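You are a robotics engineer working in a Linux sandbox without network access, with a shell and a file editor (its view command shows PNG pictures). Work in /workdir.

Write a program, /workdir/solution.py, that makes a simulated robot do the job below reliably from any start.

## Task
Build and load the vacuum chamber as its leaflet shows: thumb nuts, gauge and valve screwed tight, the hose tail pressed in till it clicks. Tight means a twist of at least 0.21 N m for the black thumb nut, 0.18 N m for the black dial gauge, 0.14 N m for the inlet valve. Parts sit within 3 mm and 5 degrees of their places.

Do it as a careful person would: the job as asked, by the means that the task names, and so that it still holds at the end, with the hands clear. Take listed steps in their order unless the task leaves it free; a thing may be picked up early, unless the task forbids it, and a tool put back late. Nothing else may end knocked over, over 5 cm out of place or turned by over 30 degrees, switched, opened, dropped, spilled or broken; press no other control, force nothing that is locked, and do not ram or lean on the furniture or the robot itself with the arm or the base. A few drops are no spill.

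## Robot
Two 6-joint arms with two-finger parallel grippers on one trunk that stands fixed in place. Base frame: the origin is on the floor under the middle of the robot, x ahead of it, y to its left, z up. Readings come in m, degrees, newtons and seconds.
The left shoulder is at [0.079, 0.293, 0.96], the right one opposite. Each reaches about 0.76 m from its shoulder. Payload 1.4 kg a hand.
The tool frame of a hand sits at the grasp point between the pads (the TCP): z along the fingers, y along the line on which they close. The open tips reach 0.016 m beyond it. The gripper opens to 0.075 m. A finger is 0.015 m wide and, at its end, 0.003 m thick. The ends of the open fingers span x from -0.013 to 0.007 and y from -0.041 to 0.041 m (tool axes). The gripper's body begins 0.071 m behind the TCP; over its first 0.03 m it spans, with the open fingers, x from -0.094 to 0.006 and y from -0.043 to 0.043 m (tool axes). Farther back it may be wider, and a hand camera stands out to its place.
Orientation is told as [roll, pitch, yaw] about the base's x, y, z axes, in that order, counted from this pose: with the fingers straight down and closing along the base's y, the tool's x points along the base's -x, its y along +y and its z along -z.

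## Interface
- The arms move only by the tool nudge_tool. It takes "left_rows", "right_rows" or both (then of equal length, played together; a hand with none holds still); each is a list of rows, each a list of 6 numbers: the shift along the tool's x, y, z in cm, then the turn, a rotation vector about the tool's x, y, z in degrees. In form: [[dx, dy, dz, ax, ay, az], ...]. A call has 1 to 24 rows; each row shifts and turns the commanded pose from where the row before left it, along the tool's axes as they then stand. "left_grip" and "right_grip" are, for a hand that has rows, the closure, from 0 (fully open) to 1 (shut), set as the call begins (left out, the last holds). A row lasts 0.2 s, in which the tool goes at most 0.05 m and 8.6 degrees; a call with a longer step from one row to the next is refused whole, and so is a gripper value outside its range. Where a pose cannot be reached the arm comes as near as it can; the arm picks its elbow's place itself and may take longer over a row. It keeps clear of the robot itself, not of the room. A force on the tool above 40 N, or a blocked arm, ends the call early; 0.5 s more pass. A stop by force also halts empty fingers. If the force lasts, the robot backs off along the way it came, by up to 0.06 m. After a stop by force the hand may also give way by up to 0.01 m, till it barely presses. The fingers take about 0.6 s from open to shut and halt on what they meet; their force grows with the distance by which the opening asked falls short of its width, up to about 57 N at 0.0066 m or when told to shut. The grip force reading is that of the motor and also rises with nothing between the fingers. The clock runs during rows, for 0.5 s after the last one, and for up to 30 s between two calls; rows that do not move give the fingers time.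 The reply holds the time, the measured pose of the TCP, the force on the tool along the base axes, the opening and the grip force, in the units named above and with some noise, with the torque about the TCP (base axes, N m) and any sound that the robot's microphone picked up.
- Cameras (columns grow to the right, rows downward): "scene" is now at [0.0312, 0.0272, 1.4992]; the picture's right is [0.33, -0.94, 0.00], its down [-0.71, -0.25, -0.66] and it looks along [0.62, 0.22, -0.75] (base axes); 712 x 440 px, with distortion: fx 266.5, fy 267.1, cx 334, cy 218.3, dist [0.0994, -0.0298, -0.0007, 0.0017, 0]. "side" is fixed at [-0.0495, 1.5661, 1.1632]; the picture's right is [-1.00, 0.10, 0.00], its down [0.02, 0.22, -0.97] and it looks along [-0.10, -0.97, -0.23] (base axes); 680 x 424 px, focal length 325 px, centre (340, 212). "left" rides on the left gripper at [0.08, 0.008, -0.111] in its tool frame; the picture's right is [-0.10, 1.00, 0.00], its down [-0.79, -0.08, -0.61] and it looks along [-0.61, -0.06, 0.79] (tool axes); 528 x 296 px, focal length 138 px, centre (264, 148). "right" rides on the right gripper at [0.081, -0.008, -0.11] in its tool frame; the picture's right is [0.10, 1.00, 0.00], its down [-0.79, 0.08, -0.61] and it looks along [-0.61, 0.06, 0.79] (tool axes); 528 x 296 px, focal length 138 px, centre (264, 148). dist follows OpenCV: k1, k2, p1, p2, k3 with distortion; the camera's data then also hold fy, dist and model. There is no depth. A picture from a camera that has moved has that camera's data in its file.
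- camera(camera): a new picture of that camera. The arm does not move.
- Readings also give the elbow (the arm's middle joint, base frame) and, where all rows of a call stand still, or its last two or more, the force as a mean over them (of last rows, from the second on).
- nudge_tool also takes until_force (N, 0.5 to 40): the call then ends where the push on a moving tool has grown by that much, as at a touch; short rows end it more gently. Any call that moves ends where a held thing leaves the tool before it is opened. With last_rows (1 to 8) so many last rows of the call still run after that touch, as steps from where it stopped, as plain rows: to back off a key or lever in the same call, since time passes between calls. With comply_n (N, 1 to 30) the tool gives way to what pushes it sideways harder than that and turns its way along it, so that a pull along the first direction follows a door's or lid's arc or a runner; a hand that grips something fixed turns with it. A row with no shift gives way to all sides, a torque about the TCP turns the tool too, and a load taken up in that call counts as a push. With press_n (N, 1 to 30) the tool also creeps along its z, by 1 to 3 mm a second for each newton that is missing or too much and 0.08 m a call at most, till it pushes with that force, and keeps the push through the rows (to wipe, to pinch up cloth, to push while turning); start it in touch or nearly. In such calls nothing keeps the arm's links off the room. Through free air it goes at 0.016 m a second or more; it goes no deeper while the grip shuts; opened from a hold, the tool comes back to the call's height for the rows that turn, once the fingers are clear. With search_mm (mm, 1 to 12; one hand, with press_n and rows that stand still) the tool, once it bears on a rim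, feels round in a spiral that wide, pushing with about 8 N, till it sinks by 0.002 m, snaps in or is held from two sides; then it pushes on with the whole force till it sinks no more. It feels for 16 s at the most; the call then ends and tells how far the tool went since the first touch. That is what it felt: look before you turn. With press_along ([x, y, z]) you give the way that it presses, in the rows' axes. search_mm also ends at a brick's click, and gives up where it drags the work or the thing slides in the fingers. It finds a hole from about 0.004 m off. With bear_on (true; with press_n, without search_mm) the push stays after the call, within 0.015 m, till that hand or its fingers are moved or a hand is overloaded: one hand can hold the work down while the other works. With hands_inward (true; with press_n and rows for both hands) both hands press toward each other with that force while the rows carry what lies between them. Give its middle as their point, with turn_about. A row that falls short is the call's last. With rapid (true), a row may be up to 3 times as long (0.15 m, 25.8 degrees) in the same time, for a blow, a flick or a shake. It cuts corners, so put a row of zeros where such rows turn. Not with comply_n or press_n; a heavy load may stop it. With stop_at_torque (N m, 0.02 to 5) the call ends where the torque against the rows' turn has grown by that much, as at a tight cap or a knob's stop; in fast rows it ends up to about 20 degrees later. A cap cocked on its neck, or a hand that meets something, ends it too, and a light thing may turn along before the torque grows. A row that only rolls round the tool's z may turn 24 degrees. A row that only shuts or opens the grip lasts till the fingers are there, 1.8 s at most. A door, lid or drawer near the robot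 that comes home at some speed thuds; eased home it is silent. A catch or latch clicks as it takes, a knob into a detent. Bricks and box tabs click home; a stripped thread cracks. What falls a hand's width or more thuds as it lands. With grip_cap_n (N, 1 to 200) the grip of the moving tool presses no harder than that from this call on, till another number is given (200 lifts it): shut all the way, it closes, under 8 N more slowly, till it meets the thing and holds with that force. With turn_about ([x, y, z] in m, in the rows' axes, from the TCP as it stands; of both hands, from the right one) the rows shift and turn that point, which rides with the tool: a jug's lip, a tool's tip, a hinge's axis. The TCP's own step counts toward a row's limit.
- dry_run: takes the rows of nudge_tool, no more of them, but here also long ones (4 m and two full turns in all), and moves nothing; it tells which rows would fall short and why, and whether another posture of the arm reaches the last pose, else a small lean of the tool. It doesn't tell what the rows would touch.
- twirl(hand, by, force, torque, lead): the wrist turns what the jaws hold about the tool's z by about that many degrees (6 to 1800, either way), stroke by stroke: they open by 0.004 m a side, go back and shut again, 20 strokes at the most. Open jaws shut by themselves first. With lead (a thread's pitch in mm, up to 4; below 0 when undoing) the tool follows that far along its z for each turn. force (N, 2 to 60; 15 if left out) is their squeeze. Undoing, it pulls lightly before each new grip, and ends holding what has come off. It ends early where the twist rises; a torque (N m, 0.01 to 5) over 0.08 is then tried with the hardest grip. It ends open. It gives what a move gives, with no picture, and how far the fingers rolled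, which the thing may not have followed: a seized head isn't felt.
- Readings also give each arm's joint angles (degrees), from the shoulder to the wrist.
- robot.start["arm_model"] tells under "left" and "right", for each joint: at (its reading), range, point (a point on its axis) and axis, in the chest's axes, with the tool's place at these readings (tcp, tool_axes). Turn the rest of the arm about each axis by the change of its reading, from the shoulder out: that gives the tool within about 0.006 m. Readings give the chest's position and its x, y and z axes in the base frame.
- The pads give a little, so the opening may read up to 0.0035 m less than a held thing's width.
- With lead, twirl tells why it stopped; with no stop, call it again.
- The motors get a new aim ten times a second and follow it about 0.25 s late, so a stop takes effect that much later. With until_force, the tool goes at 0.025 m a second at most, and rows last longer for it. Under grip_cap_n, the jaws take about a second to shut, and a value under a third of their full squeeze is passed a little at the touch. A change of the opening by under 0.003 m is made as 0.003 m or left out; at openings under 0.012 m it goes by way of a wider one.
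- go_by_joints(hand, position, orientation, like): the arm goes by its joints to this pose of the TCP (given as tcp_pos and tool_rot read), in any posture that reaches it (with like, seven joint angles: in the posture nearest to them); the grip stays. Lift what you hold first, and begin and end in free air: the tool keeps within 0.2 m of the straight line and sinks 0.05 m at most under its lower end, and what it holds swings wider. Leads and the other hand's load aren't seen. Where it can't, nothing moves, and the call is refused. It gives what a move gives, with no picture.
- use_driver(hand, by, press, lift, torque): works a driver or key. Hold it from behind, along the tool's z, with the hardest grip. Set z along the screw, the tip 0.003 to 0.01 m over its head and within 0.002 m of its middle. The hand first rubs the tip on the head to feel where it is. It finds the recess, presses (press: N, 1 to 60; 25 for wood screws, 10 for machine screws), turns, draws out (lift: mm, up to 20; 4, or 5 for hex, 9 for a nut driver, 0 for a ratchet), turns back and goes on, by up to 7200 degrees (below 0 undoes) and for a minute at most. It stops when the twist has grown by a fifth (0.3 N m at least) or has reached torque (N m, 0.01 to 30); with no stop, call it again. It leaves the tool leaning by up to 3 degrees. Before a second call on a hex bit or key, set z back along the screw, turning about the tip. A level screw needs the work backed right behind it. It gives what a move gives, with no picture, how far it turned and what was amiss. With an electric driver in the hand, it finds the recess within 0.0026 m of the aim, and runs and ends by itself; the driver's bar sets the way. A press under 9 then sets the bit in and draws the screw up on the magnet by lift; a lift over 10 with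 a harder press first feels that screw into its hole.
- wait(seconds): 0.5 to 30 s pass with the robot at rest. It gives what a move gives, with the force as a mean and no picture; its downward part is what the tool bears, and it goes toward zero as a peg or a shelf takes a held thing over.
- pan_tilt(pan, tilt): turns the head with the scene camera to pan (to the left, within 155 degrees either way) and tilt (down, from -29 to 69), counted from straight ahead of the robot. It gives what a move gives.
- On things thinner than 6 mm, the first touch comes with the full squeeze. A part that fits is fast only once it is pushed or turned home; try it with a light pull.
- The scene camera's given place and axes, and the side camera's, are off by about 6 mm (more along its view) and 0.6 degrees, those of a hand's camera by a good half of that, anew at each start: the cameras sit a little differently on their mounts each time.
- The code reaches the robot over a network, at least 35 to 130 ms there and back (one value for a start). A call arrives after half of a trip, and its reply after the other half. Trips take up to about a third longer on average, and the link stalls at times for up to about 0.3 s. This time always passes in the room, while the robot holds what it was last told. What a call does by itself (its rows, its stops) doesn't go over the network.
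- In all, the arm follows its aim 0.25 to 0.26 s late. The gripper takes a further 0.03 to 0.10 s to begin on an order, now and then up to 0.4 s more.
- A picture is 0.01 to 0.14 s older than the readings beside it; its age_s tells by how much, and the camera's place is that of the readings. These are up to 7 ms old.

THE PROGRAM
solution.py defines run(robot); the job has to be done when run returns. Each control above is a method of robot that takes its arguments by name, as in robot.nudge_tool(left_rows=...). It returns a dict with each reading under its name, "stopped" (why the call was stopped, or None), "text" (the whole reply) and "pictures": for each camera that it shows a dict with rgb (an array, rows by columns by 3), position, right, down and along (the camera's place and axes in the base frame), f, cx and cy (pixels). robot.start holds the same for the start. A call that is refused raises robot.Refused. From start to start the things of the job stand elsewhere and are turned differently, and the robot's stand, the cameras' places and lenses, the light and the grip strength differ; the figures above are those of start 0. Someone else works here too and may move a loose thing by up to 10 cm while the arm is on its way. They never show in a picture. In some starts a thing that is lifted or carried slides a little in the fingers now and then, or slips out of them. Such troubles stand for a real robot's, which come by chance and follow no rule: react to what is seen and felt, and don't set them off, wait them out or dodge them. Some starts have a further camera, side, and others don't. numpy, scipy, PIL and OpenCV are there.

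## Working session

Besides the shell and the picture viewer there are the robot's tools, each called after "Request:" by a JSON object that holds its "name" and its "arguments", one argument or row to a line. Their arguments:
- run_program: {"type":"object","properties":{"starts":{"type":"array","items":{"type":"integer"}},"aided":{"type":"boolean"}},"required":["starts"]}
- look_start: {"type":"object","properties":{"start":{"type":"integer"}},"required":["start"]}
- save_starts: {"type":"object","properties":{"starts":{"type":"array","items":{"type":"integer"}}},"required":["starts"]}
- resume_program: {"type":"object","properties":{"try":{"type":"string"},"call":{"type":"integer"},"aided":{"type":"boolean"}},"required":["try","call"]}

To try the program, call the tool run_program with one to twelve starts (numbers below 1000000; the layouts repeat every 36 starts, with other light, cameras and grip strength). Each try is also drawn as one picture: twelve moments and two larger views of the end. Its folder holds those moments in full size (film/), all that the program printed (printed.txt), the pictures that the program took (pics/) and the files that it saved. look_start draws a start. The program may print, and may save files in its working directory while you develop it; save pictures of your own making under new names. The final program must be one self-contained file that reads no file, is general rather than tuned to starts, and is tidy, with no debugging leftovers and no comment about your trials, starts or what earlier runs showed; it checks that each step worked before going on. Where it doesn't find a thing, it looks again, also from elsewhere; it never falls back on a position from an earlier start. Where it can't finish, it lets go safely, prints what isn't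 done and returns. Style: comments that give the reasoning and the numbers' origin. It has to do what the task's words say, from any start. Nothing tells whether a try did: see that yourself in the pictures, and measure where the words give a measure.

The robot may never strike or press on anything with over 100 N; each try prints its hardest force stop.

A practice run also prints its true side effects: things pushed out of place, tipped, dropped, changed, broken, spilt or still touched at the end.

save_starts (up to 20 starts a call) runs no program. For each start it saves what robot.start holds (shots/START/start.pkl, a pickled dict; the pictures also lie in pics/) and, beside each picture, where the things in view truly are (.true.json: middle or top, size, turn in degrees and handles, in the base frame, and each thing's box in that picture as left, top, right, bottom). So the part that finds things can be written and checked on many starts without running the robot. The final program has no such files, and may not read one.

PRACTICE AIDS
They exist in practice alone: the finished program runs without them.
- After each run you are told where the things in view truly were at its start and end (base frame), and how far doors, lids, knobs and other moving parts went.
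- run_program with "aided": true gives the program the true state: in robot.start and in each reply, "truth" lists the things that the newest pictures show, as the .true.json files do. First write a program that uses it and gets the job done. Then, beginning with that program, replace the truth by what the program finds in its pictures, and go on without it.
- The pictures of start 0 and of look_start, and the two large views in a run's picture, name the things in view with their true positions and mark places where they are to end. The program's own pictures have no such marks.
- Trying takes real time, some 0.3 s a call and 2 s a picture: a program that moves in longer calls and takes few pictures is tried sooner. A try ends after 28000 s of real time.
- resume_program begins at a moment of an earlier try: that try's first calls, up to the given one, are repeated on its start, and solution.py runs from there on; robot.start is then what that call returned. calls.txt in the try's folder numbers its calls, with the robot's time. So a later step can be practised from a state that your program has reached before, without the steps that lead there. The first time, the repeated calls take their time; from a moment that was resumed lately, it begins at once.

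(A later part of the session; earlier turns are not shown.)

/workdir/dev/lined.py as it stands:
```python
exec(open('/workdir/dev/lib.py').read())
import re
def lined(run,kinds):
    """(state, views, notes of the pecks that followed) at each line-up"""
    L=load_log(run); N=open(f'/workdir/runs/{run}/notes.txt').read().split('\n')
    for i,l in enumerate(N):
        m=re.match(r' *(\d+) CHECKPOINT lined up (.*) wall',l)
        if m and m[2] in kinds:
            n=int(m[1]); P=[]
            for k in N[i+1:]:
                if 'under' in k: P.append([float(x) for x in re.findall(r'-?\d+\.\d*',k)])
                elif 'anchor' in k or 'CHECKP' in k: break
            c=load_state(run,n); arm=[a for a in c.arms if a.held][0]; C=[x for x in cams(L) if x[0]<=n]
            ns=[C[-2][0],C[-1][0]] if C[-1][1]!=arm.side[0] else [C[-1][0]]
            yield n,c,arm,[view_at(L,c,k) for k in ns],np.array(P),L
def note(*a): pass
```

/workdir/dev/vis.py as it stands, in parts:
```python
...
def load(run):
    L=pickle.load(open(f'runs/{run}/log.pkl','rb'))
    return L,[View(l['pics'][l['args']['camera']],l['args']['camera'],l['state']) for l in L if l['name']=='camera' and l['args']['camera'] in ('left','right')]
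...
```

```bash
cd /workdir; cat dev/t9.py dev/tail.py build.py
```

```text
def tr(c,*kinds):
    return ' '.join(f"{t['name'].split()[-1]}@{t['centre'][:2]} z{t['foot_top_z'][0]} y{t['yaw']:.0f} t{t['tilt']}" for t in c.link.readings.get('truth',[]) if any(k in t['name'] for k in kinds))
def run_down(c,t,total):
    crank=c.take_up(t); done=0; M=[]
    while done<total*DEG:
        a0=crank.angle; mz=c.turn_by(crank,t,min(a0-crank.low,total*DEG-done+5*DEG,160*DEG),THREADS[t.kind].squeeze); done+=a0-crank.angle; M.append(mz)
        note('   stroke',done/DEG,'Mz',mz,'off',crank.off_axis*1000,'open',crank.arm.opening*1000)
        if done<total*DEG: c.wind_back(crank,t); note('     back off',crank.off_axis*1000)
    t.free=float(np.median(M)); t.turned=done; c.leave(crank,t)
def steps(c,t,rise,strokes,step=40,squeeze=None,**o):
    crank=c.take_up(t); hit=False; t.turned=getattr(t,'turned',0)
    for k in range(strokes):
        sq=squeeze or THREADS[t.kind].squeeze
        while crank.angle-crank.low>15*DEG and not hit:
            a0=crank.angle; want=min(step*DEG,a0-crank.low)
            try: mz=c.turn_by(crank,t,want,sq,**o)
            except Failed as e:
                note('   stop',e); mz=crank.arm.reading('moment')[2]; hit=True
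            sq=None; t.turned+=a0-crank.angle
            note('   step',t.kind,t.turned/DEG,'lag',(want-a0+crank.angle)/DEG,'M',crank.arm.reading('moment'),'F',crank.arm.reading('contact_force'),'off',crank.off_axis*1000,'open',crank.arm.opening*1000)
            hit=hit or abs(mz)>rise
        if hit or k==strokes-1: break
        c.wind_back(crank,t)
    c.leave(crank,t); v=[c.look(a) for a in (crank.arm,c.other(crank.arm))]
    for w in v: c.anchored(w)
    f=c.fit(v,t,(1,1,3,1,1,8)); note('  AFTER',t.kind,hit,'over seat',(f.T[2,3]-t.seat_height)*1000,'yaw',wrapped(yaw_of(f.T)-yaw_of(c.one('base').T))/DEG,wrapped(yaw_of(f.T)-yaw_of(t.T))/DEG,f.match,tr(c,'lid','nut'))
    return hit
def press(c,t,seat):
    plan=best_plan(c.arms,t,[c.on_table(t),c.in_seat(t,seat)]); arm=c.fetch(plan,t,seat); goal=c.set_in(arm,seat); last=np.zeros(6); p=arm.in_hand[:3,3]
    for f in (2,5,9,13,17,21,25,29,33):
        w=np.r_[-f*EZ,0,0,0]; now=arm.tool@arm.in_hand
        to=shifted(arm.tool,np.r_[np.clip(goal[:2,3]-now[:2,3],-MM,MM),-0.5*MM])
        arm.follow(arm.line(to,count=4)[1:],push=[last,w],at=p); last=w; text=c.link.readings['text']
        note('   press',f,((arm.tool@arm.in_hand)[:3,3]-goal[:3,3])*1000,turn_vector(arm.tool@arm.in_hand@inverse(goal))/DEG,arm.reading('contact_force'),arm.opening*1000)
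        if 'click' in text: break
    arm.follow([arm.q]*2,push=[last,0*last],at=p)
    c.let_go(arm,seat.target.T@seat.at,.03,seat.side_room); t.fitted=True
def attempt(f,*a,**k):
    try: return f(*a,**k)
    except Failed as e: note('GAVE UP',e)
def _t(robot):
    c=Job(robot); c.survey(); checkpoint(c,'survey'); base=c.one('base')
    c.persist(base,c.bring_base_near,2); checkpoint(c,'base'); note(tr(c,'base'))
    def safe():
        for a in c.arms:
            if a.closure>.99 or a.held: a.held=None; a.rest(); a.grip(a.opening+.012); a.rise(.04)
    for kind,seat in c.seats():
        t=c.loose(kind)
        try:
            if kind=='tail': press(c,t,seat)
            elif kind in PAINT: c.persist(t,lambda:c.install(t,seat),3)
            else: c.install(t,seat)
        except Failed as e:
            note('GAVE UP',kind,e); safe(); t.T=seat.target.T@seat.at; t.fitted=True; t.on_tray=False; t.lost=True
            if kind in('tube','lid'): return
        if kind in THREADS and not getattr(t,'lost',0):
            t.seat_height=t.T[2,3]; t.T=lifted(t.T,THREADS[kind].way)
            if kind=='nut': attempt(run_down,c,t,1750)
            elif kind=='valve': attempt(steps,c,t,.23,16,80)
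            else: attempt(steps,c,t,.27,20,60,stop_at_torque=.25)
            safe(); checkpoint(c,'screwed '+kind)
        if kind=='nut' and all(n.fitted for n in c.all('nut')):
            for rise,strokes in((.13,2),(.13,2),(.3,2),(.3,2)):
                for n in c.all('nut'):
                    if not getattr(n,'lost',0) and getattr(n,'hit',0)<rise*1.0001-(rise<.2)*.01:
                        if attempt(steps,c,n,rise,strokes): n.hit=rise
                        safe()
            checkpoint(c,'nuts tight')
    c.look_over(); checkpoint(c,'end')
run=guarded(_t)
import pickle, time, traceback, base64, zlib, io
np.set_printoptions(precision=2,suppress=True,linewidth=200)
LOG=[]; NOTES=[]; STATE=None; CALLS=[0]; T0=time.time()
def _slim(r):
    r={k:v for k,v in r.items() if k not in('arm_model',) and not (k=='text' and len(LOG)==0)}
    if r.get('pictures'): r['pictures']={c:{k:v for k,v in p.items() if k!='rgb'} for c,p in r['pictures'].items()}
    return r
def _call(self,name,**arguments):
    if not LOG: LOG.append(dict(name='start',n=CALLS[0],args={},reply=_slim(self.robot.start)))
    try: reply=getattr(self.robot,name)(**arguments)
    except self.robot.Refused as refusal:
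        CALLS[0]+=1; note('REFUSED',name,str(refusal)[:200]); raise Failed(f"{name} was refused: {refusal}") from None
    CALLS[0]+=1; LOG.append(dict(name=name,n=CALLS[0],args=arguments,reply=_slim(reply),wall=time.time()-T0))
    extra=[l for l in reply.get('text','').split('\n') if l and not l.startswith(('clock','left_','right_','chest','head','left joints','right joints'))]
    if extra and name!='camera': note('   ~',' | '.join(extra)[:400])
    self.readings.update(reply); return reply
Link.call=_call
def note(*a):
    NOTES.append(f'{CALLS[0]:4d} '+' '.join(f'{x:.2f}' if isinstance(x,float) else str(x) for x in a))
    with open('notes.txt','a') as f: f.write(NOTES[-1]+'\n')
def save_log(): pickle.dump(LOG,open('log.pkl','wb'))
def guarded(f):
    def run(robot):
        try: f(robot)
        except Exception: note(traceback.format_exc()); print(traceback.format_exc()[-700:])
        finally: note('wall',time.time()-T0,'cpu',time.process_time()); save_log()
    return run
ARM_DEFAULTS={"grasp":None,"corrections":{}}
def dump(cell):
    d={k:v for k,v in cell.__dict__.items() if k not in('link','arms','things','survey_views') and isinstance(v,(int,float,str,list,dict,tuple,np.ndarray,type(None)))}
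    ix=lambda t: None if t is None else cell.things.index(t)
    return dict(cell=d,n=CALLS[0],readings=_slim(cell.link.readings),things=[{k:v for k,v in t.__dict__.items() if k not in('solids','body','corners','bounds','symmetry')} for t in cell.things],
        arms=[{**{k:v for k,v in a.__dict__.items() if k not in('link','chain','as_read','held','grasp')},'root':a.chain.root,'held':ix(a.held),'grasp':getattr(a,'grasp',None) and a.grasp.__dict__} for a in cell.arms])
def checkpoint(cell,label=''):
    pickle.dump(dump(cell),open(f'state_{CALLS[0]}.pkl','wb')); note('CHECKPOINT',label,'wall',round(time.time()-T0),'clock',cell.link.readings.get('clock')); save_log()
def undump(cls,robot,d):
    cell=cls.__new__(cls); cell.__dict__.update(d['cell']); cell.link=Link(robot); cell.link.readings={**d['readings'],**cell.link.readings}; CALLS[0]=d['n']; cell.things=[]; cell.arms=[]
    for t in d['things']: cell.things.append(Thing(t['kind'],t['T'])); cell.things[-1].__dict__.update(t)
    for a in d['arms']:
        a=dict(a); arm=Arm.__new__(Arm); arm.link=cell.link; arm.chain=Chain(a['side']); arm.as_read=Chain(a['side']); arm.chain.root=a.pop('root'); arm.__dict__.update(copy.deepcopy(ARM_DEFAULTS)); arm.__dict__.update(a)
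        arm.held=None if a['held'] is None else cell.things[a['held']]
        if a['grasp']: arm.grasp=Grip.__new__(Grip); arm.grasp.__dict__.update(a['grasp'])
        cell.arms.append(arm)
    return cell
def restore(cls,robot):
    return undump(cls,robot,pickle.loads(zlib.decompress(base64.b64decode(STATE)))) if STATE else None
def fmt(T): return f'{np.round(T[:3,3]*1000,1)} yaw {yaw_of(T)/DEG:.1f} tilt {tilt_of(T)/DEG:.1f}'
"""python build.py [final | dev] [extra.py] [--state file.pkl]"""
import sys, glob, re, base64, zlib
args=sys.argv[1:]; final='final' in args
text=''.join(open(f).read() for f in sorted(glob.glob('/workdir/src/*.py')))
if final:
    text=''.join(l for l in text.splitlines(True) if not l.rstrip().endswith('#dev'))
else:
    text+='\n'+open('/workdir/dev/tail.py').read()
    if '--state' in args:
        text+='\nSTATE=%r\n'%base64.b64encode(zlib.compress(open(args[args.index('--state')+1],'rb').read()))
    for a in args:
        if a.endswith('.py'): text+='\n'+open(a).read()
compile(text,'solution.py','exec'); open('/workdir/solution.py','w').write(text); print(len(text.splitlines()),'lines')
```

```bash
cd /workdir; cat dev/n.sh; ls; ls runs 2>/dev/null | tail -30; ls dev
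```

```text
awk -v a=$2 -v b=$3 '$1>=a && $1<=b' runs/$1/notes.txt | grep -vE "${4:-kept|sank|CHECKP}" | sed -E 's/ +/ /g; s/\[ /[/g; s/ \]/]/g' | cut -c1-140
backups
build.py
dev
pics
runs
shots
solution.py
src
start0
018_start0
019_start0
020_start0
021_start0
022_start0
023_start0
024_start0
025_start0
026_start0
027_start0
028_start0
029_start0
030_start0
031_start0
032_start0
033_start1
033_start14
033_start16
033_start4
033_start6
033_start9
034_start1
034_start14
034_start16
034_start2
034_start3
034_start4
034_start6
034_start9
fake
aimerr.py
ba.py
base0.py
base1.py
c1.py
c2.py
c3.py
c4.py
c5.py
c6.py
calls.py
common.py
dry.py
dryall.sh
ed.py
fake.py
fing.py
kin0.py
lib.py
lined.py
mock.py
mont.py
moves.py
n.sh
noway.py
pecks.py
resid.py
sc.sh
t1.py
t2.py
t3.py
t4.py
t5.py
t6.py
t7.py
t8.py
t9.py
tail.py
times.py
tri.py
vis.py
```

```bash
cd /workdir; for s in 1 2 3 4 6 9 14 16; do echo "== $s: $(awk '/PLAN/{if(k)printf "%s:%d ",k,n; k=$3; n=0} /under/{n++} /GAVE UP|FAILED/{printf "(X) "} END{printf "%s:%d",k,n}' runs/034_start$s/notes.txt)"; done; cat dev/mock.py | head -70
```

```text
== 1: (X) black:0 cradle:1 (X) blank:0 blank:1 blank:2 sinker:1 (X) tube:0 (X) tube:0 (X) (X) tube:0
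== 2: black:0 cradle:2 (X) blank:48 (X) blank:0 (X) blank:0 sinker:1 (X) (X) tube:0
== 3: black:0 cradle:4 (X) blank:0 (X) blank:0 (X) blank:0 sinker:1 (X) (X) tube:0
== 4: black:0 cradle:1 blank:33 blank:1 (X) blank:0 sinker:1 (X) (X) tube:48
== 6: black:0 (X) cradle:0 cradle:1 blank:2 blank:1 blank:2 sinker:3 tube:1 red:2 lid:1 washer:11 washer:10 washer:4 nut:3 (X) nut:6 (X) nut:26 ring:0 ring:0 valve:1 gauge:36 (X) tail:0
== 9: (X) black:0 cradle:1 blank:1 blank:1 blank:1 (X) sinker:0 sinker:1 tube:1 red:1 lid:1 washer:34 washer:1 washer:2 nut:26 nut:1 nut:15 ring:0 ring:0 valve:1 gauge:2 tail:1
== 14: black:0 cradle:1 (X) blank:48 blank:1 blank:1 sinker:1 tube:1 red:1 lid:17 washer:12 washer:2 washer:5 nut:27 nut:14 (X) nut:1 ring:0 ring:0 valve:1 (X) gauge:0 tail:1
== 16: black:0 cradle:1 blank:2 blank:1 blank:4 sinker:15 tube:1 red:1 lid:7 washer:25 washer:10 washer:37 nut:28 nut:1 nut:5 ring:0 ring:0 valve:1 gauge:1 tail:1
"""kinematic smoke test: python dev/mock.py START [dev/tX.py]"""
exec(open('/workdir/dev/lib.py').read())
import time
S=int(sys.argv[1]); st=pickle.load(open(f'/workdir/shots/{S}/start.pkl','rb')); N=[0,0]
class Robot:
    class Refused(Exception): pass
    start=st
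    def __init__(s):
        s.r=dict(st); s.q={h:np.array(st[h+'_joint angles'])[JOINTS]*DEG for h in('left','right')}; s.cmd={h:Chain(h).tool(s.q[h]) for h in s.q}; s.turns=0
    def out(s,**k): N[0]+=1; return {**s.r,'stopped':None,'text':'','pictures':st['pictures'],**k}
    def nudge_tool(s,**a):
        text=''
        for h in s.q:
            if h+'_rows' not in a: continue
            ch=Chain(h); assert 1<=len(a[h+'_rows'])<=24; N[1]+=len(a[h+'_rows'])*.2+.7
            for r in np.array(a[h+'_rows']):
                assert np.isfinite(r).all() and norm(r[:3])<=5 and norm(r[3:])<=8.6
                s.cmd[h]=s.cmd[h]@nudged(np.r_[r[:3]/100,r[3:]*DEG]); aim=ch.solve(s.cmd[h]); s.q[h]=np.clip(s.q[h],aim-TRAIL,aim+TRAIL)
            T=ch.tool(s.q[h]); j=np.zeros(7); j[JOINTS]=s.q[h]/DEG; g=a[h+'_grip']
            s.r.update({h+'_joint angles':list(j),h+'_tcp_pos':list(T[:3,3]),h+'_tool_rot':list(Rotation.from_matrix(T[:3,:3]@FINGERS_DOWN).as_euler('xyz',degrees=True)),h+'_opening':WIDTH[0] if g>.99 else (1-g)*.075})
            s.turns+=1; s.r[h+'_moment']=[0,0,.35 if s.turns%23>18 else .05]
        return s.out(text='click' if s.turns%5==0 else '')
    def camera(s,camera): return s.out()
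    def pan_tilt(s,**k): return s.out()
    def wait(s,**k): return s.out()
WIDTH=[0]
class Fit:
    def __init__(s,views,solids,T,*a,**k): s.T,s.match,s.seen=T,.9,.9
_co=Handling.close_on
def close_on(s,arm,t,g): WIDTH[0]=g.width; _co(s,arm,t,g)
Handling.close_on=close_on
_bc=Screwing.best_crank
def best_crank(s,t,*a): k=_bc(s,t,*a); WIDTH[0]=k.grip.width; return k
Screwing.best_crank=best_crank
Outline.best_slide=lambda s,T,r:(np.zeros(3),1)
def survey(s):
    c=load_state('fake',S); s.things,s.front,s.left_end=c.things,c.front,c.left_end
    for a in s.arms: s.park(a)
Cell.survey=survey
def save_log(): pass
_note=note
def note(*a):
    if '-v' in sys.argv or (str(a[0])+' .').split()[0] in('GAVE','FAILED','Traceback','wall','DRAG','ASIDE','no'): _note(N[0],*a)
for a in sys.argv[2:]:
    if a.endswith('.py'): exec(open(a).read())
run(Robot()); print('calls',N[0],'sim s',round(N[1]))
```

```bash
cd /workdir; grep -n "PLAN washer" runs/034_start6/notes.txt | head -3; awk '/PLAN washer/{c++} c==1' runs/034_start6/notes.txt | sed -E 's/ +/ /g' | cut -c1-130 | head -60
```

```text
362: 452 PLAN washer right 0.99 24.00 [190. 210.]
407: 494 PLAN washer right 0.93 18.00 [190. 220.]
451: 533 PLAN washer right 0.90 18.00 [180. 230.]
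 452 PLAN washer right 0.99 24.00 [190. 210.]
 454 anchor right [-2.38 1.72 2.69] [-0.31 0.44 0.1 ] 0.77 0.71
 454 sight washer [-0.15 -0.24 0. ] 0.00 0.86 0.86
 456 anchor right [-2.43 1.76 2.84] [-0.28 0.48 0.18] 0.77 0.65
 456 sight washer [ 0.03 -0.23 -0. ] -0.00 0.82 0.84
 460 sank 1.56 0.28 [-0.38 1.45]
 461 sank 0.28 -0.46 [-0.77 1.45]
 461 at grasp [-1.92 0.43 -2.57] [-0.39 1.14 0.22]
 462 opening 20.50 35.5
 464 held [ 0.12 -0.05 0.06] [-0.01 0.53 -0. ] 0.98 0.59 20.50
 464 kept 0.98
 464 CHECKPOINT took washer wall 2054 clock 905.80
 466 anchor right [0.54 0.13 1.52] [0.19 0.28 0.14] 0.76 0.61
 466 target [-0.23 -0.07 -0.07] 0.71 0.73
 466 held [ 0.13 -0.25 0.16] [-0.04 0.76 -0.02] 0.63 0.59 20.50
 466 kept 0.70
 467 CHECKPOINT over washer wall 2076 clock 913.30
 468 anchor right [ 0.99 -0.01 1.45] [ 0.2 0.27 -0.06] 0.77 0.62
 468 target [-0.27 0.2 -0.03] 0.97 0.73
 468 held [0.03 0.02 0.04] [0.01 1.34 0. ] 0.66 0.59 20.50
 468 kept 0.71
 468 miss [-0.02 1.16] 0.00 askew 0.13 above 10.76
 472 sank 0.68 -0.37 [-0.56 1.47]
 473 anchor right [ 1.08 -0.22 1.39] [0.12 0.25 0.05] 0.79 0.59
 473 target [-0.08 0.13 -0. ] 1.00 0.22
 473 held [0.11 0.14 0.2 ] [-0.01 1.64 0.01] 0.86 0.59 20.50
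 473 kept 0.80
 473 miss [ 0.57 -0.65] 0.00 askew 0.40 above 1.45
 473 CHECKPOINT lined up washer wall 2094 clock 919.10
 476 under -1.04 at [ 0.09 -0.13 -0. ] [ 0.19 -0.06]
 477 under -0.71 at [-1.7 -0.89 -0. ] [-1.63 -0.84]
 478 under -0.99 at [-0.41 -1.69 -0. ] [-0.31 -1.62]
 479 under -1.43 at [-1.2 -0.82 -0. ] [-1.05 -0.72]
 481 under -0.83 at [-0.21 0.28 -0. ] [-0.13 0.33]
 482 under -1.07 at [ 0.09 0.74 -0. ] [0.2 0.82]
 483 under -1.14 at [ 0.08 0.67 -0. ] [0.19 0.75]
 484 under -1.07 at [ 0.1 0.61 -0. ] [0.21 0.69]
 485 under -1.12 at [ 0.46 -0.08 -0. ] [ 0.58 -0.01]
 486 under -0.43 at [-1.43 -1.53 -0. ] [-1.38 -1.5 ]
 488 under 6.18 at [-0.85 -1.13 -0. ] [-1.53 -1.59]
 489 down [-0.84 0.16 7.56] [-0.22 0.03 0.2 ]
 494 anchor right [0.64 0.1 1.58] [0.14 0.24 0.21] 0.76 0.58
 494 anchor left [ 0.87 -0.53 0.86] [-0.35 0.32 0.5 ] 0.80 0.28
 494 SITS washer [0.93 0.6 0.53] [ 0.31 0.35 -0. ] 0.64 0.57
 494 CHECKPOINT done washer wall 2283 clock 960.10
```

```bash
cd /workdir; grep -l "search_mm" dev/*.py runs/*/calls.txt 2>/dev/null
```

```text
(no output)
```

```bash
cd /workdir; for s in 6 9 14 16; do echo "== $s: $(grep CRANK runs/034_start$s/notes.txt | awk '{print $3,substr($4,1,1),int($5),int($6)}' | awk '!s[$0]++' | tr '\n' ';')"; done; grep -E " step | AFTER|stop" runs/034_start16/notes.txt | sed -E 's/ +/ /g; s/\[ /[/g; s/ \]/]/g; s/off.*open/open/' | cut -c1-110 | awk 'NR<=75'; grep -n "z+\|starts" dev/lined.py | head
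```

```text
== 6: nut r 140 36;nut r 200 12;nut r 215 18;nut r 140 30;nut r 210 12;nut l 210 12;valve r 160 18;gauge r 140 30;
== 9: nut l 210 12;nut l 210 18;nut l 215 18;nut l 220 12;nut l 200 18;valve l 200 12;gauge l 200 18;
== 14: nut l 200 18;nut l 210 18;nut l 220 18;valve l 215 18;
== 16: nut l 140 36;nut l 215 18;nut r 215 18;nut l 140 30;valve l 140 24;gauge l 150 18;
 993 step nut 1795.23 lag -0.17 M [0.11 0. 0.05] F [3.1 -3.2 0.9] open 28.70
 994 step nut 1835.47 lag -0.23 M [-0.01 -0.06 0.07] F [-1.8 0.2 -0.2] open 28.70
 995 step nut 1875.78 lag -0.31 M [-0.02 -0.09 0.08] F [-4.9 0. 0.9] open 28.70
 996 step nut 1895.31 lag 0.11 M [0.04 -0.07 0.09] F [-4. 0.2 -0.2] open 28.60
1000 step nut 1935.30 lag 0.01 M [0.04 0. 0.1] F [-0.1 -0.9 5.4] open 29.10
1001 step nut 1975.39 lag -0.09 M [0.04 -0.04 0.09] F [-3.4 0.9 2.6] open 29.10
1002 step nut 2015.19 lag 0.20 M [0.03 -0.05 0.08] F [-4.9 0.9 2.8] open 29.10
1003 step nut 2034.72 lag 0.60 M [-0.01 -0.02 0.04] F [-3.9 0.9 2.1] open 29.10
1008 AFTER nut False over seat -0.23 yaw -14.51 0.00 0.82 lid@[0.424, 0.052] z0.871 y-95 t0 nut@[0.486, 0.047]
1013 step nut 1793.36 lag 0.72 M [0.09 0.09 0.06] F [2.8 -2.4 2.3] open 28.90
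1014 step nut 1833.24 lag 0.12 M [0.14 0.07 0.1] F [2.2 -3.2 3.6] open 28.60
1015 step nut 1873.00 lag 0.24 M [-0.09 -0.02 0.07] F [-1.3 1.1 2.] open 28.70
1016 step nut 1912.67 lag 0.33 M [0.02 -0.06 0.06] F [-3.4 0.7 3.5] open 28.70
1017 step nut 1952.09 lag 0.59 M [0.03 -0.01 0.04] F [-2.3 0.5 1.9] open 28.70
1018 step nut 1969.04 lag 0.02 M [-0.02 0.01 0.05] F [-3.1 1.3 1.4] open 28.70
1022 step nut 2008.76 lag 0.28 M [0.14 0.07 0.03] F [3.1 -2. 1.6] open 28.90
1023 step nut 2048.54 lag 0.22 M [-0.02 -0.02 0.07] F [2.3 -3.2 2.] open 28.70
1024 step nut 2088.02 lag 0.52 M [-0.12 -0.02 0.03] F [-2.4 1.3 1.6] open 28.70
1025 step nut 2127.72 lag 0.30 M [-0.02 -0.04 0.06] F [-3.3 0.2 0.8] open 28.70
1026 step nut 2167.26 lag 0.47 M [-0.01 -0.04 0.06] F [-2.5 1.8 0.9] open 28.70
1027 step nut 2184.04 lag 0.12 M [-0.11 -0.05 0.07] F [-3. 1.2 -0.1] open 28.70
1032 AFTER nut False over seat -0.78 yaw -143.79 0.00 0.96 lid@[0.423, 0.052] z0.871 y-94 t0 nut@[0.486, 0.047
1039 step nut 1794.66 lag 0.33 M [0.04 0.07 0.04] F [2.4 2.8 1.1] open 28.90
1040 step nut 1834.46 lag 0.19 M [0.04 0.04 -0.01] F [2.6 1. 1.] open 28.90
1041 step nut 1874.39 lag 0.07 M [0.09 0.08 0.07] F [0.3 -1.6 0.3] open 28.90
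1042 step nut 1914.33 lag 0.06 M [0.14 -0.05 0.05] F [-1.1 -3.1 0.3] open 28.90
1043 step nut 1954.02 lag 0.31 M [0.06 -0.03 0.04] F [-1.7 -2.9 -0.3] open 28.90
1044 step nut 1970.25 lag -0.29 M [0.11 -0.09 0.08] F [-3.8 -3.9 0.4] open 28.90
1048 step nut 2010.19 lag 0.06 M [-0.11 0.15 0.02] F [3.6 2. 2.7] open 28.70
1049 step nut 2050.08 lag 0.11 M [-0.02 0.21 0.01] F [2.7 1.1 2.2] open 28.70
1050 step nut 2089.92 lag 0.16 M [0.13 0.03 0.06] F [-1.9 -4.3 1.] open 28.70
1051 step nut 2129.83 lag 0.10 M [0.13 -0.02 0.01] F [-1.9 -2.9 0.1] open 28.70
1052 step nut 2169.87 lag -0.04 M [0.19 -0.12 -0.01] F [-2.4 -3.4 0.3] open 28.60
1053 step nut 2185.54 lag -0.23 M [0.12 -0.2 0.06] F [-2.9 -3.1 0.] open 28.60
1058 AFTER nut False over seat -0.07 yaw -155.72 0.00 0.87 
1065 step nut 2074.51 lag 0.21 M [0.19 0.08 0.09] F [3.6 -4.6 1.1] open 28.70
1066 step nut 2114.31 lag 0.19 M [-0.11 -0.1 0.09] F [-2.2 -0.2 -0.3] open 28.60
1067 step nut 2154.28 lag 0.04 M [-0.02 0.06 0.05] F [-1.7 -0.9 0.2] open 28.70
1068 step nut 2174.73 lag 0.15 M [-0.03 -0.22 0.07] F [-5.9 0. -0.7] open 28.70
1072 step nut 2214.54 lag 0.19 M [0.06 0. 0.07] F [2.3 -1.9 3.1] open 29.30
1073 step nut 2254.13 lag 0.41 M [-0.08 -0.03 0.1] F [-2.1 0.2 1.] open 29.30
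1074 step nut 2294.07 lag 0.06 M [-0.02 0. 0.1] F [-3.1 -0.4 -0.2] open 29.30
1075 step nut 2314.87 lag -0.04 M [-0.03 -0.05 0.09] F [-4.8 0.7 -0.3] open 29.30
1080 AFTER nut False over seat -1.27 yaw 65.34 0.00 0.77 
1085 step nut 2223.24 lag 0.80 M [0.11 0.15 0.13] F [2.9 -2.9 2.2] open 28.70
1086 step nut 2262.27 lag 0.97 M [0.06 0.01 0.15] F [2.2 -2.3 2.2] open 29.30
1091 AFTER nut True over seat -0.55 yaw 137.98 0.00 0.87 
1097 step nut 2224.93 lag 0.61 M [-0.07 0.09 0.05] F [3.2 2.8 -0.2] open 29.00
1098 step nut 2264.80 lag 0.13 M [0.01 0.16 0.07] F [2.7 2.7 0.] open 28.70
1099 step nut 2304.81 lag -0.01 M [0.11 0.07 0.03] F [-0.3 -3.3 0.6] open 28.70
1100 step nut 2344.59 lag 0.22 M [0.23 -0.01 0.03] F [-1. -3.5 -0.5] open 28.70
1101 step nut 2384.40 lag 0.19 M [0.18 -0.05 0.05] F [-1.8 -2.7 0.8] open 28.70
1102 step nut 2400.83 lag -0.23 M [0.07 -0.16 0.04] F [-1.8 -2.3 -0.3] open 28.70
1106 step nut 2440.52 lag 0.31 M [-0.02 0.02 0.04] F [2.7 3.3 0.6] open 29.00
1107 step nut 2480.31 lag 0.22 M [-0.03 0.16 0.08] F [3.6 2.4 2.3] open 28.90
1108 step nut 2520.07 lag 0.24 M [0.12 0.06 0.03] F [-1.7 -3.6 0.7] open 28.70
1109 step nut 2559.93 lag 0.13 M [0.19 0.01 0.04] F [-1.5 -2.6 0.9] open 28.70
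1110 step nut 2599.36 lag 0.57 M [0.03 -0.02 0.06] F [-2.2 -2.7 1.] open 28.70
1111 step nut 2616.18 lag 0.03 M [-0.04 -0.01 0.07] F [-2.2 -1.4 0.8] open 28.70
1116 AFTER nut False over seat -0.73 yaw 133.64 -0.00 0.78 
1123 step nut 2354.98 lag -0.11 M [0.19 0.01 0.08] F [3.6 -5.1 1.2] open 29.30
1124 step nut 2395.18 lag -0.20 M [-0.06 0. 0.06] F [-1. 1. 0.7] open 28.70
1125 step nut 2435.38 lag -0.20 M [0.02 -0.05 0.06] F [-3.7 0.5 -0.4] open 28.70
1126 step nut 2455.33 lag -0.24 M [0.04 -0.12 0.09] F [-4.9 0.9 0.4] open 28.60
1130 step nut 2495.28 lag 0.05 M [0.02 -0.01 0.03] F [1.8 -2.7 3.7] open 29.30
1131 step nut 2535.24 lag 0.04 M [-0.04 -0.02 0.09] F [-1.6 0.6 1.3] open 29.30
1132 step nut 2574.76 lag 0.48 M [-0.01 -0.02 0.08] F [-2.8 2.1 0.3] open 29.30
1133 step nut 2594.67 lag 0.54 M [0.02 -0.03 0.09] F [-5.5 0.8 -0.2] open 29.30
1138 AFTER nut False over seat -2.26 yaw 145.54 0.00 0.85 
1143 step nut 2301.09 lag 1.18 M [0.04 0.01 0.12] F [3. -2. 0.] open 29.30
1144 step nut 2340.31 lag 0.78 M [0.05 -0.01 0.07] F [2.6 -3. 0.1] open 29.30
1145 step nut 2380.05 lag 0.26 M [0.05 -0.08 0.15] F [-0.5 -0.9 -0.4] open 28.90
1146 step nut 2419.34 lag 0.71 M [0.05 -0.11 0.19] F [-3.3 0.3 -0.9] open 29.30
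1147 step nut 2458.34 lag 1.00 M [-0.01 -0.07 0.07] F [-1.9 1.8 -0.4] open 29.60
1148 step nut 2476.93 lag 0.41 M [-0.01 0.02 0.14] F [-1.6 1.6 -0.3] open 29.00
```

```bash
cd /workdir; grep -h "~" runs/034_start*/notes.txt | sed -E 's/^ *[0-9]+ +//; s/[0-9]+\.[0-9]+/N/g' | sort | uniq -c | sort -rn | cut -c1-220 | head -20; for s in 9 14 16; do echo == $s; awk '/PLAN tail/{c++} c==1' runs/034_start$s/notes.txt | grep -E "PLAN|under|down|press|~" | sed -E 's/ +/ /g; s/\[ /[/g; s/ \]/]/g' | cut -c1-130; done; python - <<'E'
import pickle
L=pickle.load(open('/workdir/runs/034_start16/log.pkl','rb'))
for e in L:
    t=e['reply'].get('text','')
    if 'snap' in t or 'click' in t: print([k for k in e['reply']]); print(t[-300:]); break
E
```

```text
      2 ~ stopped in row 9 (right hand): the held thing left the tool; the commanded pose is now the measured one
      2 ~ stopped in row 9 (left hand): the held thing left the tool; the commanded pose is now the measured one
      2 ~ stopped in row 7 (left hand): the held thing left the tool; the commanded pose is now the measured one
      2 ~ stopped in row 11 (right hand): the held thing left the tool; the commanded pose is now the measured one
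      2 ~ stopped in row 10 (left hand): the held thing left the tool; the commanded pose is now the measured one
      2 ~ right hand out of reach, approached as far as the arm can: row 4 (row 4: the arm would meet the robot's body; short by N m and N degrees)
      2 ~ heard: thud
      2 ~ heard: snap
      1 ~ stopped in row 8 (right hand): the held thing left the tool; the commanded pose is now the measured one
      1 ~ stopped in row 6 (right hand): the held thing left the tool; the commanded pose is now the measured one
      1 ~ stopped in row 19 (left hand): the torque grew by the amount asked; the commanded pose is now the measured one
      1 ~ stopped in row 17 (left hand): the held thing left the tool; the commanded pose is now the measured one
      1 ~ stopped in row 13 (right hand): the torque grew by the amount asked; the commanded pose is now the measured one
      1 ~ stopped in row 12 (left hand): the held thing left the tool; the commanded pose is now the measured one
      1 ~ stopped in row 11 (left hand): the held thing left the tool; the commanded pose is now the measured one
      1 ~ stopped in row 10 (right hand): the held thing left the tool; the commanded pose is now the measured one
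      1 ~ stopped in row 1 (right hand): the held thing left the tool; the commanded pose is now the measured one
      1 ~ stopped in row 1 (left hand): the held thing left the tool; the commanded pose is now the measured one
      1 ~ right hand out of reach, approached as far as the arm can: row 2 (row 2: the arm would meet the robot's body; short by N m and N degrees)
== 9
1373 PLAN tail left 0.73 30.00 [120. 110.]
1400 under 6.85 at [0.7 -0.31 0.] [0.44 -0.09]
1401 down [0.32 -0.22 6.67] [0.01 -0.26 0.07]
1402 press 2 [-0.07 0.03 2.94] [0.15 -0.25 0.03] [0.7 -0.9 2.] 8.70
1403 press 5 [-0.45 0.24 2.11] [0.22 -0.15 0.03] [2. -1.2 3.4] 8.70
1404 press 9 [-0.94 0.67 -0.86] [0.47 0.15 0.03] [-0.8 2. 8.5] 8.70
1405 press 13 [-0.92 0.96 -1.95] [0.81 0.52 0.06] [-1.5 1.6 12.7] 8.70
1406 press 17 [-1.67 1.68 -3.4] [1.22 1.09 0.06] [-2.1 2. 18.4] 8.70
1407 press 21 [-2.73 2.03 -4.84] [1.85 1.73 0.] [-2. 2.1 21.5] 8.70
1408 press 25 [-4.2 3.32 -10.] [2.61 2.71 0.] [-2.4 1.3 23.2] 8.70
1409 press 29 [-5.17 3.62 -11.7] [2.99 3.19 -0.07] [-3.6 2.8 28.3] 8.70
1410 press 33 [-5.64 3.4 -12.39] [3.28 3.51 -0.2] [-3.6 1.6 31.7] 8.70
== 14
1295 PLAN tail left 0.66 24.00 [130. 260.]
1322 under 6.07 at [0.46 0.44 0.] [0.17 0.6]
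1323 down [-0.6 -0.22 4.05] [-0.21 -0.04 -0.03]
1324 press 2 [-0.7 0.4 3.55] [-0.18 0.04 0.06] [0.2 1.3 -0.7] 8.90
1325 press 5 [-0.87 0.66 0.09] [0.07 0.7 0.03] [-1.7 1.3 4.4] 8.90
1326 press 9 [-1.36 0.1 -1.09] [0.46 1.39 -0.01] [-2.1 1. 10.1] 8.90
1327 press 13 [-1.68 0.35 -2.38] [0.98 2.28 -0.09] [-2.1 0.6 12.7] 8.90
1328 press 17 [-2.77 0.75 -3.21] [1.42 3.22 -0.09] [-1.2 0.5 19.] 8.90
1329 press 21 [-4.08 0.91 -5.2] [2.06 4.4 -0.15] [-1.3 0.8 21.1] 8.90
1330 ~ heard: snap
1330 press 25 [-8.31 3.48 -11.19] [3.21 6.58 -0.15] [-2.5 -1.4 24.] 8.90
1331 press 29 [-8.43 3.57 -11.5] [3.44 6.92 -0.14] [-2.3 -0.3 26.] 8.60
1332 press 33 [-8.67 3.63 -11.71] [3.46 6.98 -0.14] [-1.3 0. 25.5] 8.60
== 16
1486 PLAN tail right 0.78 24.00 [190. 0.]
1519 under 8.36 at [-0.07 0.53 0.] [-0.32 0.29]
1520 down [0.03 -0.11 1.97] [-0.63 0.17 0.03]
1521 press 2 [0.28 -1.18 1.09] [-0.76 0.29 -0.08] [1.6 2. 4.] 8.80
1522 press 5 [-1.57 0.63 -0.11] [-0.73 0.5 0.01] [-1.1 -1. 5.8] 8.80
1523 press 9 [0.35 -1.97 -0.54] [-0.85 0.53 -0.24] [-0.7 -1. 6.6] 8.80
1524 press 13 [-2.39 0.14 -2.41] [-0.96 0.82 -0.06] [0.1 -1.2 14.2] 8.80
1525 ~ heard: snap
1525 press 17 [-1.13 -2.91 -4.38] [-1.45 1.36 -0.34] [-2.6 -3.1 16.7] 8.80
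1526 press 21 [-2.71 -3.83 -5.72] [-2.17 2.15 -0.25] [-2. -1.8 21.8] 8.70
1527 press 25 [-4.38 -4.97 -11.74] [-3.2 3.24 -0.21] [-1.1 -0.6 24.4] 8.70
1528 press 29 [-4.81 -5.01 -13.23] [-3.69 3.86 -0.13] [-0.8 -1.4 29.2] 8.80
1529 press 33 [-4.89 -5.11 -14.35] [-4.04 4.21 -0.13] [-3.4 -2.2 32.1] 8.80
['stopped', 'text', 'clock', 'left_tcp_pos', 'left_tool_rot', 'left_contact_force', 'left_moment', 'left_opening', 'left_finger_force', 'left_joint angles', 'left_elbow', 'right_tcp_pos', 'right_tool_rot', 'right_contact_force', 'right_moment', 'right_opening', 'right_finger_force', 'right_joint angles', 'right_elbow', "right joints allow a turn about the tool's z of", 'chest position', 'chest axes', 'head pan, tilt', 'heard', 'truth', 'pictures']
les: [43.1, 34.4, 0.0, 64.5, 59.0, 88.4, -2.8]
right_elbow: [0.1838, -0.1837, 1.1779]
right joints allow a turn about the tool's z of: [120.0, -120.0]
chest position: [-0.0001, 0.0, 0.9599]
chest axes: [[1.0, 0.0, 0.0003], [0.0, 1.0, 0.0], [-0.0003, 0.0, 1.0]]
head pan, tilt: [3.9, 55.0]
heard: snap
```

```bash
cd /workdir; for d in runs/0[123]*_start*; do [ -f $d/notes.txt ] && awk -v d=$d '/PLAN|ASIDE|DRAG|CRANK/{k=$2" "$3; n0=$1} /opening/{o=$1} /left the tool/{print substr(d,6), k, "call", $1, "since close", $1-o, $5,$6}' $d/notes.txt; done | cut -c1-100
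```

```text
019_start0 PLAN sinker call 343 since close 1 row 7
019_start0 PLAN sinker call <run_path>.Failed: since close -342 was stopped:
023_start0 PLAN red call 428 since close 3 row 7
023_start0 PLAN red call 428 since close 3 arm was
025_start0 PLAN washer call 612 since close 22 row 8
025_start0 PLAN washer call <run_path>.Failed: since close -590 was stopped:
027_start0 PLAN red call 427 since close 3 row 7
027_start0 PLAN red call 427 since close 3 arm was
027_start0 PLAN red call <run_path>.Failed: since close -424 was stopped:
028_start0 PLAN nut call 718 since close 36 | stopped
028_start0 PLAN nut call <run_path>.Failed: since close 0 was stopped:
032_start0 PLAN ring call 845 since close 5 | stopped
032_start0 PLAN ring call 845 since close 5 arm was
034_start14 CRANK nut call 1089 since close 198 row 7
034_start14 CRANK nut call 1089 since close 198 arm was
034_start14 CRANK nut call 1110 since close 219 row 10
034_start14 CRANK nut call 1110 since close 219 arm was
034_start14 CRANK nut call 1154 since close 263 row 11
034_start14 CRANK nut call 1154 since close 263 arm was
034_start14 CRANK nut call 1155 since close 264 row 1
034_start14 CRANK nut call 1155 since close 264 left arm
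034_start14 CRANK valve call 1288 since close 59 row 9
034_start14 CRANK valve call 1288 since close 59 arm was
034_start16 CRANK nut call 1154 since close 253 row 12
034_start16 CRANK nut call 1154 since close 253 arm was
034_start16 CRANK nut call 1200 since close 299 row 10
034_start16 CRANK nut call 1200 since close 299 arm was
034_start16 CRANK nut call 1212 since close 311 row 9
034_start16 CRANK nut call 1212 since close 311 arm was
034_start16 CRANK nut call 1225 since close 324 row 9
034_start16 CRANK nut call 1225 since close 324 arm was
034_start16 CRANK valve call 1365 since close 72 row 7
034_start16 CRANK valve call 1365 since close 72 arm was
034_start2 PLAN blank call 361 since close 5 row 9
034_start2 PLAN blank call 361 since close 5 the right
034_start4 PLAN blank call 301 since close 3 row 6
034_start4 PLAN blank call 301 since close 3 the right
034_start6 CRANK nut call 978 since close 249 row 8
034_start6 CRANK nut call 978 since close 249 arm was
034_start6 CRANK nut call 1012 since close 283 row 11
034_start6 CRANK nut call 1012 since close 283 arm was
034_start6 CRANK nut call 1022 since close 293 row 11
034_start6 CRANK nut call 1022 since close 293 arm was
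034_start6 CRANK nut call 1023 since close 294 row 1
034_start6 CRANK nut call 1023 since close 294 right arm
034_start6 CRANK nut call 1059 since close 330 row 10
034_start6 CRANK nut call 1059 since close 330 arm was
034_start9 CRANK valve call 1284 since close 77 row 17
034_start9 CRANK valve call 1284 since close 77 arm was
```

```bash
cd /workdir; bash dev/n.sh 034_start16 1148 1228 "kept|sank|CHECKP|anchor|arm was" | cut -c1-135; bash dev/n.sh 034_start16 1355 1372 "kept|sank|CHECKP|anchor|arm was" | cut -c1-135
```

```text
1148 step nut 2476.93 lag 0.41 M [-0.01 0.02 0.14] F [-1.6 1.6 -0.3] off [5.57 3.74 -4.36] open 29.00
1152 step nut 2515.86 lag 1.07 M [0.09 0.03 0.15] F [2. -1. 1.5] off [5.32 1.15 -1.32] open 29.30
1153 step nut 2555.05 lag 0.81 M [0. 0.04 0.07] F [4.3 -2.4 0.1] off [14.01 -0.84 -1.42] open 28.60
1154 ~ stopped in row 12 (left hand): the held thing left the tool; the commanded pose is now the measured one
1154 step nut 2595.49 lag -0.44 M [-0.02 -0.02 0.01] F [-0.3 -1.3 0.7] off [23.09 -13.72 1.08] open 0.00
1159 AFTER nut True over seat -0.23 yaw 164.76 -0.00 0.76 
1159 CRANK nut right 215.00 18.00
1163 screw [0.49 0.16 -3.02] [0.08 0.3 0.] 0.75 0.77
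1165 step nut 2655.22 lag 0.96 M [-0.19 0.21 0.07] F [3.2 3.5 -0.4] off [1.5 2.56 -4.39] open 28.60
1166 step nut 2694.76 lag 0.47 M [-0.01 0. 0.04] F [2.8 1.6 2.1] off [2.83 3.18 -4.09] open 28.60
1167 step nut 2734.26 lag 0.50 M [0.03 0.04 0.11] F [-1.5 -2.9 -0.9] off [3.66 1.97 -5.71] open 28.60
1168 step nut 2772.75 lag 1.51 M [0.01 0.07 0.22] F [-0.2 -1.9 0.7] off [3.85 0.26 -5.63] open 28.90
1169 step nut 2811.89 lag 0.86 M [0.05 0.07 0.15] F [-1.3 -1.8 0.2] off [0.44 0.46 -5.57] open 29.50
1170 step nut 2830.37 lag 0.78 M [0.03 -0.07 0.16] F [-1.3 -3.3 0.] off [0.86 -0.78 -5.32] open 28.90
1174 step nut 2869.17 lag 1.20 M [0.01 0.06 0.25] F [2.4 1.9 1.8] off [0.91 3.54 -2.15] open 28.90
1175 step nut 2908.10 lag 1.07 M [-0.04 0.05 0.16] F [3.8 2.4 1.4] off [3.32 4.94 -3.21] open 29.30
1176 step nut 2947.71 lag 0.39 M [0.07 0. 0.08] F [-0.4 -0.9 0.3] off [6.12 3.94 -5.28] open 28.90
1177 step nut 2986.69 lag 1.01 M [0.18 -0.02 0.21] F [-1. -3.6 -0.2] off [4.39 0.33 -5.63] open 28.90
1178 step nut 3025.84 lag 0.86 M [0.07 0.02 0.19] F [-1.5 -3.1 0.4] off [1.4 -0.89 -5.71] open 29.30
1179 step nut 3045.29 lag 0.36 M [-0.01 -0.02 0.19] F [-1.4 -2.5 -0.4] off [2.68 -2.74 -5.69] open 28.90
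1184 AFTER nut False over seat -1.17 yaw 64.53 0.00 0.77 
1184 CRANK nut left 140.00 30.00
1189 screw [0.15 -0.1 -1.22] [0.05 0.08 0.] 0.87 0.71
1191 step nut 2634.57 lag 0.10 M [0.14 0.02 0.06] F [2.4 -3.2 1.5] off [-1.28 0.33 -4.39] open 28.90
1192 step nut 2674.48 lag 0.10 M [0.02 -0.03 0.1] F [-1.8 0.1 0.9] off [-0.97 1.53 -5.11] open 28.90
1193 step nut 2714.14 lag 0.34 M [0.03 -0.01 0.07] F [-2.9 -0.8 -0.1] off [0.3 2.62 -4.75] open 28.70
1194 step nut 2734.35 lag 0.33 M [0.03 0.03 0.11] F [-3.3 0.8 1.1] off [1.12 3.22 -4.53] open 28.70
1198 step nut 2773.16 lag 1.19 M [0.05 -0.01 0.22] F [1.3 -2.5 4.2] off [2.89 0.26 0.73] open 28.70
1199 step nut 2812.69 lag 0.47 M [0.03 -0.09 0.24] F [-2.5 -0.2 -0.2] off [7.14 -4.31 -0.5] open 28.90
1200 ~ stopped in row 10 (left hand): the held thing left the tool; the commanded pose is now the measured one
1200 step nut 2854.55 lag -1.86 M [-0.04 0. -0.02] F [-0.3 -0.6 -0.2] off [4.53 -21.3 4.56] open 4.00
1205 AFTER nut True over seat -2.50 yaw -114.34 -0.00 0.80 
1205 CRANK nut left 215.00 18.00
1208 screw [0.75 -0.23 0.2] [0.19 0.14 0.] 0.95 0.73
1210 step nut 2634.60 lag 0.88 M [0.09 0.08 0.12] F [3.7 -2.8 0.6] off [4.06 -0.13 -1.33] open 29.30
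1211 step nut 2673.83 lag 0.78 M [0.07 0.04 0.15] F [4.2 -1.6 0.2] off [13.02 -1.45 -1.34] open 28.20
1212 ~ stopped in row 9 (left hand): the held thing left the tool; the commanded pose is now the measured one
1212 step nut 2711.00 lag 2.83 M [-0.02 -0.01 0.02] F [-0.3 0.4 0.] off [23.81 -13.63 1.66] open 0.00
1217 AFTER nut True over seat 0.33 yaw 49.25 -0.00 0.80 
1217 CRANK nut right 215.00 18.00
1221 screw [0.52 0.28 -2.98] [0.04 0.3 -0.] 0.64 0.75
1223 step nut 3084.32 lag 0.97 M [-0.02 0.07 0.15] F [2.9 2.9 1.7] off [0.4 3.95 -4.63] open 29.10
1224 step nut 3123.47 lag 0.85 M [-0.01 0.1 0.1] F [2.7 3.4 0.7] off [4.73 12.88 -3.94] open 27.90
1225 ~ stopped in row 9 (right hand): the held thing left the tool; the commanded pose is now the measured one
1225 step nut 3160.84 lag 2.63 M [-0.04 0.01 0.] F [-0.3 0.3 -0.9] off [20.25 19.04 -2.95] open 0.00
1355 step valve 979.66 lag 0.11 M [-0.05 -0.12 0.06] F [-4.7 1.2 0.7] off [-2.66 -3.37 -0.21] open 17.40
1359 step valve 1059.84 lag -0.18 M [0.05 -0.09 0.07] F [-3.7 0.1 0.] off [0.69 -3.48 -1.48] open 17.40
1360 step valve 1119.56 lag 0.09 M [0.02 -0.09 0.09] F [-4.2 1.8 0.6] off [-2.06 -1.79 -1.42] open 18.50
1364 step valve 1199.46 lag 0.10 M [0.03 -0.1 0.12] F [-2.2 0. -0.4] off [5.47 -8.57 -1.4] open 18.20
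1365 ~ stopped in row 7 (left hand): the held thing left the tool; the commanded pose is now the measured one
1365 step valve 1237.91 lag 21.63 M [0.04 0.01 -0.02] F [-0.2 -0.4 0.3] off [1.48 -21.45 1.8] open 0.00
1370 AFTER valve True over seat -0.94 yaw -133.24 -5.25 0.48 
1370 PLAN gauge right 1.32 24.00 [0. 320.]
```

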